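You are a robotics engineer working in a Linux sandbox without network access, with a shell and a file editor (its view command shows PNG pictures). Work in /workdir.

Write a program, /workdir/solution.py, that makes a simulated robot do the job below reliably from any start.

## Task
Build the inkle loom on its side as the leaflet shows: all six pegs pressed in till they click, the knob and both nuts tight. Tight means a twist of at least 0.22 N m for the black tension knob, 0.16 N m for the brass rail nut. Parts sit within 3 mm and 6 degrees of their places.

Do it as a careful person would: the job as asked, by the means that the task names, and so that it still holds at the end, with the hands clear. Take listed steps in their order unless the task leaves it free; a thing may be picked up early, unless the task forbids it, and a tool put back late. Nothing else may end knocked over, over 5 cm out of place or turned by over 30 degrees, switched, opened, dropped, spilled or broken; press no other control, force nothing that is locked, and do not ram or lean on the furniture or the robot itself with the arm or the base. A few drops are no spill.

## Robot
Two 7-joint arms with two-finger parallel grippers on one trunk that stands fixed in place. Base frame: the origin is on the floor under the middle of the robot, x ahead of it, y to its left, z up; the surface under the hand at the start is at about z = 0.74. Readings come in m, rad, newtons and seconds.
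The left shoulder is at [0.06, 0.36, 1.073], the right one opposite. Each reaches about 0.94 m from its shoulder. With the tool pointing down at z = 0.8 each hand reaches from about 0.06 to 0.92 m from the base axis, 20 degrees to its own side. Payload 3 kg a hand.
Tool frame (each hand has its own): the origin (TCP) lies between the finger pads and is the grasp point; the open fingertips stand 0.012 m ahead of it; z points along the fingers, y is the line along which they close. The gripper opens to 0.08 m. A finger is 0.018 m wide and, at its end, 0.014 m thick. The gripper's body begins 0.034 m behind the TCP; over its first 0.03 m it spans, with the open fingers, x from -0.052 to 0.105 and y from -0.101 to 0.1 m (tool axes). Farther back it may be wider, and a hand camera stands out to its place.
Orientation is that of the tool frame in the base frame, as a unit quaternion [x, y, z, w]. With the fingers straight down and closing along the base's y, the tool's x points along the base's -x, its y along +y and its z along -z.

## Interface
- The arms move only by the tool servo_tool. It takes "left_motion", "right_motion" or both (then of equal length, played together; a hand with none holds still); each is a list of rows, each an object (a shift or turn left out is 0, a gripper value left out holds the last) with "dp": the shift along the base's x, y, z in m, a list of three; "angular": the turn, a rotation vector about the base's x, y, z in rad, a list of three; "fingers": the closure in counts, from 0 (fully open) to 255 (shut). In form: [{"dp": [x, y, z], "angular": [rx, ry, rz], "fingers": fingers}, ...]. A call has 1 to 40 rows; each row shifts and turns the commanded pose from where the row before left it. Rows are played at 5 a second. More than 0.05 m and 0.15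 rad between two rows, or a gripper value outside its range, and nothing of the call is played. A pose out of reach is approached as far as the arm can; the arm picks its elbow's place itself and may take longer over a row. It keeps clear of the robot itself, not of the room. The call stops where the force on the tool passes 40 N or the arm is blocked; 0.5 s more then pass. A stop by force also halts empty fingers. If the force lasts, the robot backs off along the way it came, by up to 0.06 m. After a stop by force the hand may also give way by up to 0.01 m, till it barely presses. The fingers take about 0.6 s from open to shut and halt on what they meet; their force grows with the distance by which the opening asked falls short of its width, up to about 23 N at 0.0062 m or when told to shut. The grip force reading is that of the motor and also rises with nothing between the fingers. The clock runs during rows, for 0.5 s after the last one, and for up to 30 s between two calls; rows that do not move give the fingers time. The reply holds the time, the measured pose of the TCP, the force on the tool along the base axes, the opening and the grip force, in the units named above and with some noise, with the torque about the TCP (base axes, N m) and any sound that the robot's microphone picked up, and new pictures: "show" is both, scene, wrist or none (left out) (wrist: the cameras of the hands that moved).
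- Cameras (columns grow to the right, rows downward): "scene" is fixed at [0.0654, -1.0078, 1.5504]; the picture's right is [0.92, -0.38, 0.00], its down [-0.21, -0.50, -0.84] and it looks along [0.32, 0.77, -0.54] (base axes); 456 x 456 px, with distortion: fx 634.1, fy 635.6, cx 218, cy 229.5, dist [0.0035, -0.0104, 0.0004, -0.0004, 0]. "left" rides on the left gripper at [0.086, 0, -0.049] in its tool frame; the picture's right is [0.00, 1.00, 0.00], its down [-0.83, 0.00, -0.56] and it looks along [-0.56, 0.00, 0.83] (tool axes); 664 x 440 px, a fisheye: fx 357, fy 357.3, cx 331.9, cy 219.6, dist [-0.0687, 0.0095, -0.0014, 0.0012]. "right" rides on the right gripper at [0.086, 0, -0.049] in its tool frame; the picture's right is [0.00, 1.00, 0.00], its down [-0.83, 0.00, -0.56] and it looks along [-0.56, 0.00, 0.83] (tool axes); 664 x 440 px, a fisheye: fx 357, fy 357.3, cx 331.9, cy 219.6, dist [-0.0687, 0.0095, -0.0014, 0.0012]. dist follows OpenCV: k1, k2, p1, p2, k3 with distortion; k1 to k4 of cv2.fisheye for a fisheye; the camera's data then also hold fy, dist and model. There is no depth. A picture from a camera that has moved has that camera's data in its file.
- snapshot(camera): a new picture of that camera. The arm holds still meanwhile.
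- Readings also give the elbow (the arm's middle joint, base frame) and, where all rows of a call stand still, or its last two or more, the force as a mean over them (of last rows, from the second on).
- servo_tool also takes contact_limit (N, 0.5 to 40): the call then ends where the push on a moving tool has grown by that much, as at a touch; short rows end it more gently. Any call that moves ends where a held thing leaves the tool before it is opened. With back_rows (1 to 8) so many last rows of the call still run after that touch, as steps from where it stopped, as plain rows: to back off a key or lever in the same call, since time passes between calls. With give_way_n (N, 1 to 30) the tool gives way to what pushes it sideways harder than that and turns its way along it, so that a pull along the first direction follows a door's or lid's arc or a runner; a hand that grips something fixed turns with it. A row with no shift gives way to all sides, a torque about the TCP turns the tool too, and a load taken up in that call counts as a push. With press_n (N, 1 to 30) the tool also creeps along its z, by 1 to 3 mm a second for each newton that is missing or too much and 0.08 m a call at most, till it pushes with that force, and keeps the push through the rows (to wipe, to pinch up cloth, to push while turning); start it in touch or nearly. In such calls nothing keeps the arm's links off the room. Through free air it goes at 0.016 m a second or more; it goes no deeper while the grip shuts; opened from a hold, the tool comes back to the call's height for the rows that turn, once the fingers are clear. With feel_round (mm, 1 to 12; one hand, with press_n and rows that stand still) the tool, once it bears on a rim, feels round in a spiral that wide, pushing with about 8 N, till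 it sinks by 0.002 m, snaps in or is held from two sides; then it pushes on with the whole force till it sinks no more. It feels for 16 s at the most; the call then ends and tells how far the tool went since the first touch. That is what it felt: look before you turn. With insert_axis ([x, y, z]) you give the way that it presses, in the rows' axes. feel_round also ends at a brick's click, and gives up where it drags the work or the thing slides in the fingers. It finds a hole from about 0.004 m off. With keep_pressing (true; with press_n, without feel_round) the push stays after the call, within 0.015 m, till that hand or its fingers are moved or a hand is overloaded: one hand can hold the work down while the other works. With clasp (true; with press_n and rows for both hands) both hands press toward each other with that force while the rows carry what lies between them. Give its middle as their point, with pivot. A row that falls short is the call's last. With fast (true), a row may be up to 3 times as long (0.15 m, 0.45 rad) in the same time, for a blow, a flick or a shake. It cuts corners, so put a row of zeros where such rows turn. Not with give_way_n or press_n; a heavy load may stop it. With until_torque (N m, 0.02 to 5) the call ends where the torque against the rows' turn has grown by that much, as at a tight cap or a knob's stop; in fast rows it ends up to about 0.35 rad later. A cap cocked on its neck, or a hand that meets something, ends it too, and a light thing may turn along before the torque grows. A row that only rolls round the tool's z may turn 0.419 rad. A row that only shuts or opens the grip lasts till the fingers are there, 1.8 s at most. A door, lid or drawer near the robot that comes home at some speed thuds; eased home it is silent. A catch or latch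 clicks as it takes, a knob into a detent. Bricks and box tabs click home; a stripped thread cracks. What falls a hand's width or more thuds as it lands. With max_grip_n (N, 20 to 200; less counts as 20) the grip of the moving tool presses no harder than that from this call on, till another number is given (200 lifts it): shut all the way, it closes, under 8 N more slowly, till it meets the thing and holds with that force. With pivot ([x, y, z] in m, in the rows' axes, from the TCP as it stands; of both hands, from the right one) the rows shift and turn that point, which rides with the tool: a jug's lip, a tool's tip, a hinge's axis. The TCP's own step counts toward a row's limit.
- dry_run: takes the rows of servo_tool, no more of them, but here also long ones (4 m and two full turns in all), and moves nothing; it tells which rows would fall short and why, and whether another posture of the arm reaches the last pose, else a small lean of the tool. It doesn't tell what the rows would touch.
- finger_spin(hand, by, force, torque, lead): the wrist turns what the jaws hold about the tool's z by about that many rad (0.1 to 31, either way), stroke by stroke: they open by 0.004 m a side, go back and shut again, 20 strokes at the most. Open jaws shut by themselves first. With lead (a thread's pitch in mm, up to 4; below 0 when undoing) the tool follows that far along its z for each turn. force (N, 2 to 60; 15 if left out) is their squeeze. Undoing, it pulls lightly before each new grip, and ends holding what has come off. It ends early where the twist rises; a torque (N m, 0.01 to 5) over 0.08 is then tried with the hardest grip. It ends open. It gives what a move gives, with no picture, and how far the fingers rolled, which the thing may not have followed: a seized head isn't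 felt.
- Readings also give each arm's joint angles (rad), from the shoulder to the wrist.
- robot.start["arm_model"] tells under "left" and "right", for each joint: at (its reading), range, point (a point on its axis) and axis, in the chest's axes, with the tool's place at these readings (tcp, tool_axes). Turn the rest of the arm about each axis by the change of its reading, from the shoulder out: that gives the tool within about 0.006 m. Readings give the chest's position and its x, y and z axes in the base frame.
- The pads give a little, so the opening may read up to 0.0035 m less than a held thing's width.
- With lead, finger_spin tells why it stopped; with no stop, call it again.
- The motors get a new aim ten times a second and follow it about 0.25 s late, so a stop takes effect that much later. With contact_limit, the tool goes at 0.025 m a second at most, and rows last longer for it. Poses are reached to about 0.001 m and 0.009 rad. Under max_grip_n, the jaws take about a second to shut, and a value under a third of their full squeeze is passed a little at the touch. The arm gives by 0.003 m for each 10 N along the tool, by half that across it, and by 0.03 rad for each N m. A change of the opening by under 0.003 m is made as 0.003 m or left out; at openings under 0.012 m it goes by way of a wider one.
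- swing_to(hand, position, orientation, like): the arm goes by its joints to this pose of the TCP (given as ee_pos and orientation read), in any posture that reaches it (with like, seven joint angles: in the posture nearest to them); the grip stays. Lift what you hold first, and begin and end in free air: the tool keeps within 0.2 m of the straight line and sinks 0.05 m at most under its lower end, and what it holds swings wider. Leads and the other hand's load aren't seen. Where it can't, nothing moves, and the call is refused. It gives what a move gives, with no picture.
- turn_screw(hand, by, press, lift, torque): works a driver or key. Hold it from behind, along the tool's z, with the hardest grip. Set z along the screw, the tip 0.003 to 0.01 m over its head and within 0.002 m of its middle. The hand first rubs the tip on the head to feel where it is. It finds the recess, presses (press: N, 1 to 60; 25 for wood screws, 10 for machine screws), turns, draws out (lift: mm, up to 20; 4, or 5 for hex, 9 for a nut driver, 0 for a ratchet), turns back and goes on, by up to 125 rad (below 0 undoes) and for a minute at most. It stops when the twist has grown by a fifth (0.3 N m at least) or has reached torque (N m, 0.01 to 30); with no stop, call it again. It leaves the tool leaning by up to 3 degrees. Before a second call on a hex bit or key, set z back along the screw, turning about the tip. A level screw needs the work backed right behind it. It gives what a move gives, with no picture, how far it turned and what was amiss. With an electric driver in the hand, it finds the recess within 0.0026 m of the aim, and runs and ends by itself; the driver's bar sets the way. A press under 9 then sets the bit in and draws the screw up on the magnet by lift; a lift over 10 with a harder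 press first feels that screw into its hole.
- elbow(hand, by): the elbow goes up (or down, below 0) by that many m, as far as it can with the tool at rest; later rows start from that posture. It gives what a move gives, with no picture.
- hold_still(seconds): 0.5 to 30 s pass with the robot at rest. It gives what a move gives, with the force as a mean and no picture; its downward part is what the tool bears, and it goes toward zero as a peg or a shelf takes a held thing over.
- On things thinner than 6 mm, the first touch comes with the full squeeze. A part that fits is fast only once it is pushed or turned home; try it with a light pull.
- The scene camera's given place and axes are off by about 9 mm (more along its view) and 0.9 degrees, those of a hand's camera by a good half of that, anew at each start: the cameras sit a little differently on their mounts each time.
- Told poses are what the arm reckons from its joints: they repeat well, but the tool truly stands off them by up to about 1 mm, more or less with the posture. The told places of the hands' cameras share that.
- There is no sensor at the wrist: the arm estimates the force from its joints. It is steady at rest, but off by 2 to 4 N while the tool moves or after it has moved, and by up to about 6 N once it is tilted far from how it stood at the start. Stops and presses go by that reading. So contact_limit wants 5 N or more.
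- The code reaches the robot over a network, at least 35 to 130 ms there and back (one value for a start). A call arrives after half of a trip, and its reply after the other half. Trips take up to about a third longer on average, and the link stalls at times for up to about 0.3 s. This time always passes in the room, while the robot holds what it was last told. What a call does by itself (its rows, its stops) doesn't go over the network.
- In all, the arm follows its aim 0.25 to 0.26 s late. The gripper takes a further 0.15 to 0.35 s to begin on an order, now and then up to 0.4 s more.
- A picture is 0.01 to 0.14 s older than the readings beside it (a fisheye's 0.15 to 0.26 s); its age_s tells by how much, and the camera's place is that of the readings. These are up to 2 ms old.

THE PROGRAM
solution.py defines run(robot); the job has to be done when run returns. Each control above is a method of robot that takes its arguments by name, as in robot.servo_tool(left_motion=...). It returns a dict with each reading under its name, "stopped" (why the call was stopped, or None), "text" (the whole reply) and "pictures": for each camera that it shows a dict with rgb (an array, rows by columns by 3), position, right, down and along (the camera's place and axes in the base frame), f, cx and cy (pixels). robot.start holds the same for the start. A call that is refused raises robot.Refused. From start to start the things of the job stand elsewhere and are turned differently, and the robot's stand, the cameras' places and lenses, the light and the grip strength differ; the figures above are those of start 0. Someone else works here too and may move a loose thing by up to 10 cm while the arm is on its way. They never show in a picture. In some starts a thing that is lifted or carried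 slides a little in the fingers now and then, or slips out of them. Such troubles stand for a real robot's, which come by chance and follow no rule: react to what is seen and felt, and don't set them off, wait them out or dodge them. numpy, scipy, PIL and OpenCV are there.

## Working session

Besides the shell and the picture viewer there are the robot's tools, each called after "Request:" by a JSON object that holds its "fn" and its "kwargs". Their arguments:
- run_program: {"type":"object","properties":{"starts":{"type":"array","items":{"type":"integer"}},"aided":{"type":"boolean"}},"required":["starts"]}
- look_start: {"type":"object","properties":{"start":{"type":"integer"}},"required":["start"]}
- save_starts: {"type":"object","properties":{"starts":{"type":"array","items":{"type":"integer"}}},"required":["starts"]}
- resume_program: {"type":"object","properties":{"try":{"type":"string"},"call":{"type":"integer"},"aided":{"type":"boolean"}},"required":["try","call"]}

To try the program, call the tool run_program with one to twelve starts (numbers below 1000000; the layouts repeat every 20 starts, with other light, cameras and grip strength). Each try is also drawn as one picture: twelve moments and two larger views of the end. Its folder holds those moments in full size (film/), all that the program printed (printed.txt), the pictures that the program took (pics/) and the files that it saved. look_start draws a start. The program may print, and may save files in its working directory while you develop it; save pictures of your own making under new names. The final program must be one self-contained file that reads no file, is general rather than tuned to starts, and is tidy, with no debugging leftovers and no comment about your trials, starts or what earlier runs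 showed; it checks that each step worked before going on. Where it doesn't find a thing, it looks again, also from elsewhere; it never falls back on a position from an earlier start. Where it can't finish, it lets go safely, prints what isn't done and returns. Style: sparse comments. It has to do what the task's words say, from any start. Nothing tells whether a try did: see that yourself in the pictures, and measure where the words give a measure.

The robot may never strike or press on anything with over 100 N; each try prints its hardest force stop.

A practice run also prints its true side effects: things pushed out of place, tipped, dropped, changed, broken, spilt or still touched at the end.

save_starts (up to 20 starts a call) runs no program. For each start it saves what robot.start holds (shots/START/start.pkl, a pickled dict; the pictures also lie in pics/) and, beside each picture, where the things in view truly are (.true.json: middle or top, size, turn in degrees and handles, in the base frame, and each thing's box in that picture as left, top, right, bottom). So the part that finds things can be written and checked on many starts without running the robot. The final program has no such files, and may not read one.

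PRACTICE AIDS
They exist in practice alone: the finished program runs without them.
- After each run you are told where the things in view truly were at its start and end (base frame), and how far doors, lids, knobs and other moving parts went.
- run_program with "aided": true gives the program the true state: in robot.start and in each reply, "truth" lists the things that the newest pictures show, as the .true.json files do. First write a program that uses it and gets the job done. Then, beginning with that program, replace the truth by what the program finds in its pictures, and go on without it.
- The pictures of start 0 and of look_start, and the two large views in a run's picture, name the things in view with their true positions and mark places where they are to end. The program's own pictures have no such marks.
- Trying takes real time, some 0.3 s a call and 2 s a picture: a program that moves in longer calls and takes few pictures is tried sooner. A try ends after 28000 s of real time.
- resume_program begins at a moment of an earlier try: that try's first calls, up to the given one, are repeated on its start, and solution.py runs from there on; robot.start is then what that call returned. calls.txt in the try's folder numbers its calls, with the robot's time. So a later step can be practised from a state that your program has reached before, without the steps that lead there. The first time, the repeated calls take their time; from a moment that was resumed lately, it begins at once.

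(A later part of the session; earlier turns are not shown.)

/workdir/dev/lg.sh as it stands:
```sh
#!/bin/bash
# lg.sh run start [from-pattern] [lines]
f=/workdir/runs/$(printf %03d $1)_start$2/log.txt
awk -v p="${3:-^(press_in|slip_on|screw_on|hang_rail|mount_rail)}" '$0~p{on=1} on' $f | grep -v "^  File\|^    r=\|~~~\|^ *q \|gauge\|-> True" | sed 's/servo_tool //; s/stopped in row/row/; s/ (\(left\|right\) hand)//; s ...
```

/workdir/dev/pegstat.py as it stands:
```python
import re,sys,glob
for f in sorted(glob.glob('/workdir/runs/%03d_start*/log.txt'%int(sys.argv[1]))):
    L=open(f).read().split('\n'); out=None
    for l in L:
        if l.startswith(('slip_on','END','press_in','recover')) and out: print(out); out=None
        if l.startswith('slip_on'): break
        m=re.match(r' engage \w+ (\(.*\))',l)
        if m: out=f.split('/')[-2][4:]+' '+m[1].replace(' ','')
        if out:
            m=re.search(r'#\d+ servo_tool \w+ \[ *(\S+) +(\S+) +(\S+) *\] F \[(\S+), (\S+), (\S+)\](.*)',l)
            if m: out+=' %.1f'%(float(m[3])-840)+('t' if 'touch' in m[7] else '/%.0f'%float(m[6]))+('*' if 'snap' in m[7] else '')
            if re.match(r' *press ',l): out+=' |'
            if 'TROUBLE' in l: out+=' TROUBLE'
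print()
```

```bash
cd /workdir; dev/lg.sh 29 1014 '^press_in' 130; python3 dev/pegstat.py 29 | head -80
```

```text
press_in peg (130, 145) #90p16
 fetch peg (130, 145) #90p16
  pick peg right yaw0.79 pitch-0.00 lean0.00 local[ 0. -0. -6.] m-0.12 #90p16
   fit holder q0.87 moved [ 1.1 -0.4 0. ] turn [-0. -0. -0.3] err[-0.2 -1.1 0. ] tilt 0.0/0 p17
   fit peg q0.68 moved [-0.1 -0.1 0.8]  err[ 0.4 -0.5 1.3] tilt 0.3/0 p18
    #107 right [531.5 243.2 841.1] F [2.1, 0.4, -0.3] Tz -0.12 w 0.0177 
 engage right (130, 145) #108p18
  fit_best peg q0.55 moved [0. 0. 0.4] turn [-0.4 -0.3] err[0.5 0.1 1.2] tilt 0.5/0 p19
  fit frame q0.85 moved [1.1 0.3 0.9] turn [ 0. 0. -0.2] err[ 0.3 -0.7 0.4] tilt 0.0/0 p19
   #123 right [ 700.2 -153.2 848.6] F [-1.2, -0.7, -3.4] Tz -0.14 w 0.0177 row 10: touch
  press 14 #124p19
    #125 right [ 701.3 -152.6 847.3] F [-1.2, -1.3, 5.8] Tz -0.09 w 0.0177 
    #126 right [ 701. -152.7 847. ] F [0.1, -1.1, 7.9] Tz -0.09 w 0.0177 
    #127 right [ 700.8 -152.7 846. ] F [-0.3, -1.4, 11.1] Tz -0.04 w 0.0177 
    #128 right [ 701. -152.6 845.5] F [-0.6, -2.1, 13.0] Tz 0.01 w 0.0177 
    #129 right [ 701. -152.7 842.4] F [-0.3, -0.6, 9.4] Tz -0.05 w 0.0177 heard: snap
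    #130 right [ 700.8 -152.6 842.2] F [2.0, -0.5, 4.3] Tz -0.05 w 0.0177 
   -> 0.005
press_in peg (130, 82) #132p19
 fetch peg (130, 82) #132p19
  pick peg left yaw0.79 pitch-0.00 lean-0.00 local[-0. 0. -6.] m0.09 #132p19
   fit holder q0.93 moved [-1.2 0.4 0. ] turn [-0. 0. 0.3] err[-1.4 -0.7 0.1] tilt 0.0/0 p20
   fit peg q0.64 moved [ 0.2 -0.2 -0.2] turn [ 0. 0. -0.] err[-0.4 -0.4 0.4] tilt 0.3/0 p21
    #162 left [590.7 244.4 841. ] F [-2.4, -0.5, -0.9] Tz 0.06 w 0.0177 
 engage left (130, 82) #163p21
  fit_best peg q0.39 moved [-0.4 0.5 0.6] turn [-0.3 -0.5] err[-1.1 0.2 1.1] tilt 0.6/0 p22
  fit frame q0.80 moved [-1.3 0. -1. ] turn [-0. 0. 0.2] err[-1. -0.4 -0.5] tilt 0.0/0 p22
   #178 left [ 636.7 -154.4 849.6] F [-0.6, -0.7, -2.4] Tz -0.05 w 0.0177 row 9: touch
   #179 left [ 636.9 -154.3 848. ] F [-1.3, 0.7, -0.7] Tz -0.1 w 0.0177 row 4: touch
   #180 left [ 636.9 -154.4 847.9] F [-1.6, 1.1, -0.3] Tz -0.09 w 0.0177 row 3: touch
  press 14 #180p22
    #181 left [ 637. -154.4 847.9] F [-2.4, 1.6, 3.0] Tz -0.11 w 0.0177 
    #182 left [ 637.1 -154.6 847.7] F [-3.3, 2.4, 6.2] Tz -0.1 w 0.0177 
    #183 left [ 636.7 -154.4 847.2] F [-2.5, 0.9, 8.6] Tz -0.02 w 0.0177 
    #184 left [ 637.2 -154.9 846.8] F [-3.2, 2.4, 10.2] Tz -0.02 w 0.0177 
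    #185 left [ 637.2 -154.9 846.3] F [-3.5, 1.9, 11.9] Tz -0.01 w 0.0177 
    #186 left [ 637.4 -155.2 845.6] F [-3.9, 1.7, 13.9] Tz -0.01 w 0.0177 
    #187 left [ 636.7 -154.2 845.5] F [-0.7, -1.6, 3.6] Tz -0.01 w 0.0177 
   -> 0.002
 press 17 #187p22
   #188 left [ 636.8 -154.3 845.5] F [-1.4, -0.9, 5.6] Tz 0.0 w 0.0177 
   #189 left [ 636.9 -154.4 845.4] F [-2.0, -0.2, 8.7] Tz 0.01 w 0.0177 
   #190 left [ 637.3 -154.7 844.4] F [-2.6, 0.7, 9.3] Tz 0.02 w 0.0177 
   #191 left [ 636.7 -154.3 842. ] F [-1.9, -1.1, 9.4] Tz 0.01 w 0.0177 heard: snap
   #192 left [ 636.7 -154.2 842. ] F [-2.4, -1.9, 5.1] Tz 0.08 w 0.0177 
  -> 0.003
press_in peg (-35, 145) #194p22
 fetch peg (-35, 145) #194p22
  pick peg left yaw0.26 pitch0.00 lean-0.00 local[-0. 0. -6.] m0.16 #194p22
   fit holder q0.82 moved [ 0.3 0.2 -0.1] turn [ 0. 0. -0.1] err[-1.1 -0.5 -0.1] tilt 0.0/0 p23
   fit peg q0.54 moved [ 0.1 -0.2 0. ]  err[-0.6 -0.6 0.3] tilt 0.0/0 p24
    #214 left [529.7 298.5 840.2] F [-1.3, 1.3, -0.9] Tz 0.1 w 0.0177 
 engage left (-35, 145) #215p24
  fit_best peg q0.43 moved [-0. 0.3 0.4] turn [-0.2 -0.4] err[-0.5 -0.5 0. ] tilt 0.4/0 p25
  fit frame q0.86 moved [ 0.2 -0.2 0.1]  err[-0.8 -0.7 -0.5] tilt 0.0/0 p25
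   #224 left [695.3 11.8 847. ] F [-1.1, -0.3, 1.2] Tz 0.02 w 0.0177 row 10: touch
   #225 left [695.3 11.8 847. ] F [-1.2, -0.4, 1.0] Tz 0.02 w 0.0177 row 3: touch
  press 14 #225p25
    #226 left [695.4 11.8 847. ] F [-2.1, 0.0, 4.7] Tz 0.03 w 0.0177 
    #227 left [695.5 11.7 846.8] F [-3.3, 0.5, 7.9] Tz 0.02 w 0.0177 
    #228 left [696.4 11.7 846.2] F [-3.3, 1.1, 10.0] Tz 0.03 w 0.0177 
    #229 left [696.1 11.9 845.8] F [-1.9, 0.2, 12.0] Tz 0.06 w 0.0177 
    #230 left [696. 11.6 845.2] F [-1.4, 1.6, 12.5] Tz 0.0 w 0.0177 
    #231 left [695.8 11.7 841.4] F [0.4, 2.6, 10.1] Tz 0.02 w 0.0177 heard: snap
    #232 left [694.9 11.9 841.4] F [1.2, 1.8, 3.7] Tz 0.03 w 0.0177 
   -> 0.005
press_in peg (-35, 82) #234p25
 fetch peg (-35, 82) #234p25
  pick peg left yaw0.00 pitch0.00 lean0.00 local[ 0. 0. -6.] m0.10 #234p25
   fit holder q0.89 moved [-0.1 -0.1 0.1]  err[-1.2 -0.6 0. ] tilt 0.0/0 p26
   fit peg q0.54 moved [0. 0.2 0.5]  err[-0.8 -0. 0.8] tilt 0.2/0 p27
    #252 left [589.3 300.1 841.5] F [-1.0, -0.8, 0.3] Tz 0.05 w 0.0177 
 engage left (-35, 82) #253p27
  fit_best peg q0.29 moved [ 0.2 -0.3 0.3] turn [-1. -0.9] err[-0.5 -0.5 0.7] tilt 1.4/0 p28
  fit frame q0.85 moved [ 0.4 -0.3 0. ]  err[-0.4 -1. -0.5] tilt 0.0/0 p28
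   #266 left [631.7 10.5 854.5] F [-1.9, 0.2, 0.0] Tz -0.04 w 0.0177 row 7: touch
   #267 left [632. 10.5 854.4] F [-1.6, -0.4, 0.4] Tz 0.06 w 0.0177 row 3: touch
  press 14 #267p28
    #268 left [632.1 10.4 854.4] F [-2.3, 0.2, 4.4] Tz 0.07 w 0.0177 
    #269 left [632.5 10.6 854.4] F [-1.3, 0.4, 6.9] Tz 0.03 w 0.0177 
    #270 left [632.6 10.6 854.4] F [-1.7, 0.3, 10.0] Tz 0.04 w 0.0177 
    #271 left [633.2 10.3 854. ] F [-1.5, 0.5, 13.4] Tz 0.0 w 0.0177 
    #272 left [633.3 10.2 853.9] F [-1.1, 0.2, 15.6] Tz 0.12 w 0.018 
    #273 left [631.3 10.3 854.3] F [-0.2, -0.5, 2.0] Tz 0.09 w 0.018 
   -> 0.000
  fit_best peg q0.16 moved [0.2 0.2 0. ] turn [-0.1 -0.5] err[0.4 0.5 0.4] tilt 0.5/2 p29
  fit frame q0.84 moved [-0.2 0.3 0.3]  err[-0.6 -0.7 -0.2] tilt 0.0/0 p29
   #281 left [632.8 11.3 854.2] F [-1.8, 0.2, -0.5] Tz 0.1 w 0.018 row 8: touch
   #282 left [632.6 11.1 854.1] F [-1.4, 0.9, -1.7] Tz 0.04 w 0.018 row 3: touch
  press 14 #282p29
    #283 left [632.6 11.1 854.1] F [-2.5, 1.5, 1.6] Tz 0.04 w 0.018 
    #284 left [633.5 10.9 854. ] F [-3.1, 1.2, 5.2] Tz 0.04 w 0.018 
    #285 left [633.6 10.9 854. ] F [-1.7, 0.2, 9.0] Tz 0.08 w 0.018 
    #286 left [633.4 10.8 854. ] F [-1.6, 1.1, 11.6] Tz 0.09 w 0.018 
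    #287 left [633.8 10.6 853.9] F [-1.7, 1.0, 15.1] Tz 0.09 w 0.018 
    #288 left [632.4 10.8 854.1] F [-0.9, -0.3, 1.9] Tz -0.02 w 0.018 
   -> -0.000
  fit frame q0.85 moved [ 0.3 -0.1 -0.3]  err[-0.3 -0.8 -0.5] tilt 0.0/0 p30
   #293 left [634.8 11. 853.8] F [-1.8, 0.8, -1.3] Tz 0.02 w 0.018 row 8: touch
   #294 left [634.2 10.8 853.7] F [-1.9, -0.8, -1.4] Tz 0.0 w 0.018 row 3: touch
  press 14 #294p30
    #295 left [634.4 10.7 853.7] F [-2.9, -0.2, 2.7] Tz 0.0 w 0.018 
    #296 left [635.3 10.4 853.7] F [-2.7, 0.7, 6.3] Tz -0.01 w 0.018 
    #297 left [635.3 10.5 853.7] F [-2.1, 0.7, 8.9] Tz -0.01 w 0.018 
    #298 left [635.1 10.3 853.7] F [-1.3, 1.3, 12.3] Tz -0.04 w 0.018 
    #299 left [635.2 10.5 853.7] F [-0.6, 0.9, 14.9] Tz -0.05 w 0.018 
    #300 left [633.2 11.4 853.7] F [0.1, -0.7, 2.4] Tz -0.02 w 0.018 
   -> 0.000
  fit frame q0.84 moved [-0. -0.1 0.2]  err[-0.3 -0.9 -0.3] tilt 0.0/0 p31
   #311 left [631.3 10. 854. ] F [-0.7, 0.8, -0.1] Tz 0.17 w 0.018 row 8: touch
   #312 left [631.6 10. 854. ] F [-1.2, 1.6, -0.1] Tz 0.18 w 0.018 row 3: touch
  press 14 #312p31
    #313 left [631.8 9.9 854. ] F [-2.2, 2.3, 3.7] Tz 0.17 w 0.018 
    #314 left [632. 10.1 853.7] F [-2.5, 1.3, 6.3] Tz 0.19 w 0.018 
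    #315 left [631.9 9.9 853.7] F [-2.1, 3.6, 10.7] Tz 0.12 w 0.018 
    #316 left [632.5 9.7 853.6] F [-2.7, 3.8, 13.1] Tz 0.09 w 0.018 
    #317 left [633.6 9.6 853.5] F [-1.0, 3.5, 15.9] Tz 0.07 w 0.018 
    #318 left [631.5 10.2 854. ] F [1.3, -0.4, 2.3] Tz 0.11 w 0.018 
   -> -0.000
  fit frame q0.85 moved [-0.2 0.1 0.2]  err[-0.5 -0.8 -0.1] tilt 0.0/0 p32
   #324 left [632.3 11.2 853.7] F [-0.3, 0.6, 0.2] Tz 0.01 w 0.018 row 7: touch
   #325 left [632.5 11.1 853.7] F [-0.3, 0.4, -0.6] Tz 0.06 w 0.018 row 3: touch
  press 14 #325p32
    #326 left [632.8 11. 853.7] F [-1.3, 1.1, 3.4] Tz 0.06 w 0.018 
    #327 left [633. 11.3 853.3] F [-0.6, 0.2, 6.1] Tz 0.06 w 0.018 
    #328 left [632.9 11.2 853.3] F [0.3, 1.1, 9.5] Tz 0.06 w 0.018 
    #329 left [633.9 11. 853.4] F [0.1, 2.3, 12.5] Tz 0.07 w 0.018 
    #330 left [634. 11. 853.4] F [0.8, 1.7, 15.2] Tz 0.06 w 0.018 
    #331 left [631.9 11.1 853.6] F [2.0, -0.3, 1.8] Tz 0.06 w 0.0177 
   -> -0.000
start100 (-35,0) 11.5t 9.8t 8.2t 8.2t | 8.1/3 7.4/4 7.0/7 6.3/10 5.7/14 2.2/11* 2.2/2
start100 (65,0) 7.6t 7.5t | 7.5/3 7.3/8 6.8/10 5.9/10 3.0/10* 2.9/-1
start100 (-35,82) 8.5t 7.7t | 7.7/3 7.4/7 6.4/8 5.7/12 2.7/10 1.8/10* 1.7/-0
start100 (-35,145) 8.0t 7.8t | 7.7/4 6.8/7 6.2/11 5.7/14 5.7/-2 | 5.7/2 5.7/5 5.5/12 5.3/14 1.8/10* 1.7/-3
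start100 (130,82) 8.3t 7.9t | 8.0/1 7.8/5 6.5/11 6.0/14 7.5/-4 | 6.3/-5 6.2/2 6.2/6 6.0/10 3.4/8 2.2/11* 3.1/-4
start100 (130,145) 8.7t 7.5t 7.5t | 7.5/5 6.8/9 6.0/12 3.9/11 1.8/10* 1.9/-2
start1004 (130,145) 9.2t 7.6t 7.6t | 7.5/4 7.3/6 6.9/8 6.1/10 5.3/13 1.7/10* 1.6/1
start1004 (130,82) 9.7t 8.4t 7.5t | 7.5/4 7.1/8 6.6/10 5.7/12 5.0/14 1.7/11* 1.5/1
start1004 (-35,145) 9.0t 7.4t 7.1t | 7.1/4 6.8/7 5.8/9 5.3/12 4.8/14 1.1/10* 0.9/2
start1004 (-35,82) 7.6t 7.2t | 7.2/4 6.8/7 6.1/9 5.2/12 1.9/10* 1.5/-3
start1004 (65,0) 8.3t 7.4t | 7.4/6 6.9/8 6.3/10 5.5/12 2.8/10 1.2/10* 1.2/1
start1004 (-35,0) 7.8t 7.0t | 7.0/3 6.9/7 5.8/10 4.9/13 5.2/-2 | 5.2/3 5.2/5 5.2/10 4.9/14 1.4/11* 1.4/-3
start1008 (130,145) 12.3t 9.6t 9.0t | 9.0/4 8.4/8 7.9/9 7.1/12 4.5/11 3.2/13* 3.1/-2
start1008 (130,82) 8.7t 7.8t | 7.7/4 7.3/8 6.9/10 6.0/13 5.3/14 2.0/13* 1.9/1
start1008 (-35,145) 8.0t 7.4t | 7.4/5 6.8/8 6.3/9 5.8/12 5.1/15 5.1/-2 | 5.1/3 5.1/7 4.8/13 1.9/11* 1.8/-0
start1008 (65,0) 8.6t 7.7t | 7.7/6 7.4/7 6.4/10 5.7/14 2.7/11 1.4/14* 1.6/-1
start1008 (-35,82) 8.8t 8.1t | 8.1/4 7.0/6 6.0/8 5.4/11 4.9/13 5.1/-2 | 5.1/3 5.1/8 5.0/12 2.8/11 1.0/12* 1.2/-4
start1008 (-35,0) 9.1t 8.1t 6.9t 6.6t | 6.6/6 6.3/9 5.6/12 4.6/15 4.9/-4 | 4.8/0 4.8/6 4.8/10 4.6/15 5.9/-4 189.9/0 23.0t 22.9t | 22.8/4 22.6/10 21.3/11* 22.3/-0
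start101 (130,145) 9.9t 8.7t 8.1t | 8.0/3 7.8/6 7.6/8 6.6/11 6.0/12 5.5/16 5.5/3 | 5.5/6 5.5/9 5.5/12 2.8/11* 2.7/6
start101 (130,82) 9.5t 9.3t | 9.3/4 9.2/8 8.2/10 7.7/12 7.5/13 3.9/10* 3.8/4
start101 (-35,145) 9.7t 8.1t 7.8t | 7.8/6 7.7/8 7.4/9 6.7/12 6.1/15 2.4/12* 2.4/3
start101 (-35,82) 8.9t 8.4t | 8.4/4 7.9/7 7.0/9 6.3/11 3.9/10 2.1/12* 2.3/1
start101 (65,0) 10.7t 10.0t | 10.0/3 8.7/5 7.6/8 7.3/10 6.5/13 3.5/11 2.3/12* 2.2/-2
start101 (-35,0) 9.8t 9.2t | 9.2/4 7.6/5 6.6/9 6.2/12 5.6/14 5.4/-5 | 5.4/-1 5.4/4 5.7/9 5.5/13 6.1/-5 37.7/-0 24.5t 24.5t | 24.5/4 24.4/9 24.4/13 21.6/11* 22.3/0
start1012 (-35,0) 10.2t 10.0t | 10.0/6 8.2/7 7.8/9 7.1/11 6.5/13 6.0/16 2.0/12* 2.0/4
start1012 (-35,82) 10.5t 8.6t 8.4t | 8.4/5 7.6/6 7.2/9 6.7/11 6.0/15 6.2/2 | 6.2/6 6.1/9 6.1/13 3.5/11 2.2/12* 2.2/3
start1012 (65,0) 13.4t 8.2t 7.5t | 7.5/4 7.3/8 6.3/11 5.9/13 5.0/13 1.4/13* 1.5/-0
start1012 (-35,145) 10.3t 10.0t | 10.0/6 7.9/7 7.4/10 6.7/12 6.3/14 3.6/12 2.1/13* 2.1/2
start1012 (130,82) 11.8t 8.2t 7.1t 7.0t | 7.0/7 6.5/11 5.7/13 4.9/16 1.3/13* 1.5/-1
start1012 (130,145) 12.7t 11.1t 10.9t | 10.9/7 10.0/10 9.4/13 7.2/11 5.3/12* 5.2/-1
start1013 (130,145) 8.8t 7.7t 6.9t | 6.9/4 6.8/7 6.3/9 5.5/11 5.1/12 4.6/14 0.6/13* 0.6/5
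start1013 (130,82) 9.4t 8.9t | 8.9/4 8.8/7 8.1/8 7.4/11 6.6/13 6.1/14 2.6/13* 2.5/4
start1013 (-35,145) 10.1t 8.7t 8.4t | 8.4/6 8.1/9 7.6/9 6.7/12 6.2/14 3.0/13* 2.9/4
start1013 (65,0) 7.3t 7.3t | 7.3/6 7.2/8 6.3/10 5.9/14 3.1/11* 2.8/3
start1013 (-35,82) 8.3t 7.8t | 7.7/5 6.8/7 6.4/9 6.1/11 3.2/10 1.6/12* 1.5/2
start1013 (-35,0) 9.6t 8.1t 8.0t | 8.0/4 7.5/10 6.9/12 5.9/14 2.6/10* 2.4/1
start1014 (130,145) 8.6t | 7.3/6 7.0/8 6.0/11 5.5/13 2.4/9* 2.2/4
start1014 (130,82) 9.6t 8.0t 7.9t | 7.9/3 7.7/6 7.2/9 6.8/10 6.3/12 5.6/14 5.5/4 | 5.5/6 5.4/9 4.4/9 2.0/9* 2.0/5
start1014 (-35,145) 7.0t 7.0t | 7.0/5 6.8/8 6.2/10 5.8/12 5.2/12 1.4/10* 1.4/4
start1014 (-35,82) 14.5t 14.4t | 14.4/4 14.4/7 14.4/10 14.0/13 13.9/16 14.3/2 14.2t 14.1t | 14.1/2 14.0/5 14.0/9 14.0/12 13.9/15 14.1/2 13.8t 13.7t | 13.7/3 13.7/6 13.7/9 13.7/12 13.7/15 13.7/2 14.0t 14.0t | 14.0/4 13.7/6 13.7/11 13.6/13 13.5/16 14.0/2 13.7t 13.7t | 13.7/3 13.3/6 13.3/10 13.4/12 13.4/15 13.6/2 13.5t 13.4t | 13.4/4 13.4/7 13.4/10 13.4/13 13.3/17 13.3/2 13.1t 13.0t | 13.0/4 12.9/7 12.9/10 12.9/13 12.8/16 13.1/3 13.5t 13.5t | 13.4/3 13.4/6 13.3/10 13.3/12 13.3/16 13.3/3 12.9t 12.9t | 12.8/4 12.9/8 12.9/11 12.8/14 12.8/17 13.0/4 13.1t 13.1t | 13.0/4 13.0/7 13.0/10 13.0/13 13.0/16 13.1/1 13.1t 13.1t | 13.0/4 12.8/8 12.8/11 12.8/14 12.8/17 12.8/2 13.1t 13.0t | 13.0/3 13.0/6 13.0/9 12.8/12 12.8/15 13.0/1 TROUBLE
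start1015 (130,145) 9.7t 8.6t 8.0t | 8.0/3 7.9/6 7.2/9 6.5/12 3.5/10 2.6/13* 2.3/-1
start1015 (130,82) 10.4t 9.6t | 9.6/4 8.6/5 7.8/8 7.3/11 6.3/14 3.7/11 2.4/12* 2.3/0
start1015 (-35,145) 12.7t 8.8t 7.3t 7.2t | 7.2/6 6.5/9 6.0/12 5.3/14 2.0/12* 1.7/-1
start1015 (65,0) 9.6t 8.4t 7.6t | 7.6/4 7.1/7 6.3/10 5.4/14 5.7/-3 | 5.7/-0 5.7/5 5.7/9 5.5/13 2.2/11* 2.4/-2
start1015 (-35,82) 9.2t 7.5t 7.5t | 7.5/6 6.9/9 6.0/13 4.0/11 2.0/11* 2.2/-2
start1015 (-35,0) 11.3t 9.8t 9.4t | 9.3/8 8.8/11 7.8/13 5.3/10 3.8/13* 4.2/-3
start1016 (-35,0) 8.1t 7.5t | 7.5/4 6.8/6 5.9/10 5.4/12 4.8/14 4.2/15 4.2/5 | 4.2/8 4.2/12 4.2/15 1.0/12* 0.6/6
start1016 (65,0) 5.5t 5.4t | 5.4/5 5.3/8 4.6/9 4.1/11 3.4/14 3.0/16 2.9/5 | 2.9/7 3.1/11 1.8/11 0.1/10* 0.0/7
start1016 (-35,82) 4.2t | 3.7/6 2.9/8 2.3/10 1.8/13 1.2/14 -2.4/11* -2.4/5
start1016 (130,82) 4.4t 4.4t | 4.4/4 4.1/8 3.3/10 2.9/14 -0.1/11* -0.2/0
start1016 (-35,145) 5.4t 5.0t | 5.0/4 4.4/8 3.6/10 3.1/12 0.3/11 -0.8/11* -1.1/3
start1016 (130,145) 6.1t 5.8t | 5.8/4 4.2/6 3.1/10 2.6/13 2.0/15 2.5/-2 | 1.9/2 1.9/6 1.9/10 1.8/14 -1.7/13* 0.3/-3
start1017 (130,145) 7.2t | 6.8/6 5.7/8 5.2/10 4.4/12 0.6/9* 0.6/2
start1017 (130,82) 7.1t 6.7t | 6.7/4 6.5/7 6.1/8 5.4/10 5.0/13 1.9/10* 1.8/2
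start1017 (-35,145) 9.5t 8.4t 7.3t 7.3t | 7.3/5 6.9/9 6.1/10 5.7/12 3.1/9 1.3/11* 1.5/1
start1017 (65,0) 8.9t 7.1t 7.1t | 7.1/3 6.6/6 6.2/9 5.3/12 2.5/10* 2.5/-2
start1017 (-35,82) 9.5t 9.5t | 9.5/5 7.6/5 7.0/8 6.5/10 5.8/13 2.7/11* 2.3/1
start1017 (-35,0) 8.6t 7.0t 7.1t | 7.1/6 6.5/9 5.7/10 5.0/13 1.5/8* 1.1/-1
start1018 (130,145) 8.0t | 7.7/8 6.9/10 6.4/12 6.1/13 2.4/11* 2.2/8
start1018 (130,82) 10.2t 8.3t | 7.8/5 6.8/8 6.3/10 5.7/12 2.6/10* 2.4/5
start1018 (-35,145) 9.7t 8.3t 7.9t | 7.9/3 7.9/6 7.1/9 6.2/12 5.8/14 5.9/3 | 5.9/6 5.9/9 5.9/12 2.9/11* 2.8/6
start1018 (65,0) 10.1t 8.8t 7.7t 7.6t | 7.6/4 7.0/8 6.5/9 5.7/13 2.7/10* 2.6/0
start1018 (-35,82) 10.1t 9.1t 8.0t 7.8t | 7.7/4 7.1/8 6.7/10 6.2/12 3.1/10 1.8/12* 1.9/-0
start1018 (-35,0) 8.7t 7.5t 7.3t | 7.3/5 6.7/8 6.2/10 5.5/13 2.5/11* 2.5/-0
start1019 (130,145) 8.6t 8.3t | 8.3/4 7.9/7 7.4/8 6.6/10 6.1/13 2.4/10* 2.3/2
start1019 (130,82) 8.1t 7.7t | 7.6/4 7.3/7 6.8/10 6.0/12 5.6/14 5.4/2 | 5.4/5 5.4/8 5.4/12 5.1/15 1.4/12* 1.4/2
start1019 (-35,145) 8.9t 8.0t | 8.0/4 7.5/7 6.7/9 6.2/12 5.7/14 5.7/3 | 5.7/5 5.7/9 5.3/13 2.8/11* 2.6/4
start1019 (65,0) 7.5t 7.6t | 7.6/5 7.1/8 6.3/10 5.8/13 3.1/11 1.6/12* 1.6/1
start1019 (-35,82) 10.0t 8.3t 7.9t | 7.8/5 7.3/8 6.8/9 5.9/12 3.1/10 1.9/12* 1.7/-2
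start1019 (-35,0) 10.0t 9.0t 7.9t 7.6t | 7.6/6 7.0/7 6.4/12 5.5/15 5.7/-2 | 5.8/4 5.7/8 5.7/12 3.6/11 2.0/12* 1.8/-4
```

```bash
cd /workdir; cat dev/rv.py; ls dev
```

```text
from dl import *
import sol
SH={s.name:s for s in (FRAME,BOARD,FLOOR,RESTS,LEAFLET_ROOM,HOLDER,PEG,WASHER,SLEEVE,KNOB,NUT,RAIL)}
def load(run,start):
    d=pickle.load(open(f'/workdir/runs/{run:03d}_start{start}/views.pkl','rb')); lens={}
    for k,(e,g) in d['lens'].items(): lens[k]=Lens(); lens[k].error,lens[k].grey=e,g
    V={}
    for x in d['views']:
        if x['picture']['rgb'].ndim<3: x['picture']['rgb']=cv2.imdecode(x['picture']['rgb'],1)
        v=View(x['picture'],Thing(finger_shape(x['opening']),x['T']),lens[x['side']]); v.truth=x['truth']; v.side=x['side']
        v.things=[Thing(SH[n],T) for n,T,held in x['things']]; v.held=[t for t,(n,T,h) in zip(v.things,x['things']) if h]; V[x['n']]=v
    return V
def named(v,n): return [t for t in v.things if t.shape.name==n]
def over(v,nxt=None,names=None,g=0.8):
    im=bgr(v,g); things=(nxt or v).things
    for t in things:
        if t.shape.name in ('leaflet',) or (names and t.shape.name not in names) or t.position[2]<0.5: continue
        try: local,n,seen,w,kind=match_edges(v,t,[o for o in things if o is not t and o.shape.name not in('floor','leaflet')],2)
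        except Exception as e: continue
        for u in v.project(apply(t.T,local)): cv2.circle(im,(int(u[0]*16),int(u[1]*16)),6,(0,0,255),-1,cv2.LINE_AA,4)
    return im
if __name__=='__main__':
    ims=[]
    for a in sys.argv[2:]:
        r,s,ns=a.split(':'); V=load(int(r),s)
        for n in map(int,ns.split(',')): ims.append(label(over(V[n],V.get(n+1) if sys.argv[1]=='next' else None) if sys.argv[1]!='raw' else bgr(V[n],0.8),f'{s} p{n}'))
    grid(ims,2 if len(ims)<=4 else 3,'a.png',1 if len(ims)<=4 else 0.75)
__pycache__
a.png
b.png
ba.py
cam.py
col.pkl
col.py
collect.py
dims.py
dims2.py
dl.py
drive.py
drops.py
ed.py
ex.py
fix0.npy
fix0left.npy
fix0right.npy
geo.py
good.pkl
knob.png
lab.py
leaf.png
leaf.py
leafs.png
lg.sh
m_scene0.png
m_scene1.png
mc_nut.npy
mc_washer.npy
mk_lay.py
mont.py
nut.png
off.py
parts.pkl
pegstat.py
rv.py
sleeve.png
sol.py
stub.py
t.py
t1.py
t10.py
t11.py
t12.py
t13.py
t14.py
t15.py
t16.py
t17.py
t18.py
t19.py
t2.py
t3.py
t4.py
t5.py
t6.py
t7.py
t8.py
t9.py
tab.py
top.png
touch.py
tp.py
washer.png
```

```bash
cd /workdir/dev; python3 rv.py next 29:1014:19,22,25,28 && echo ok
```

```text
ok
```

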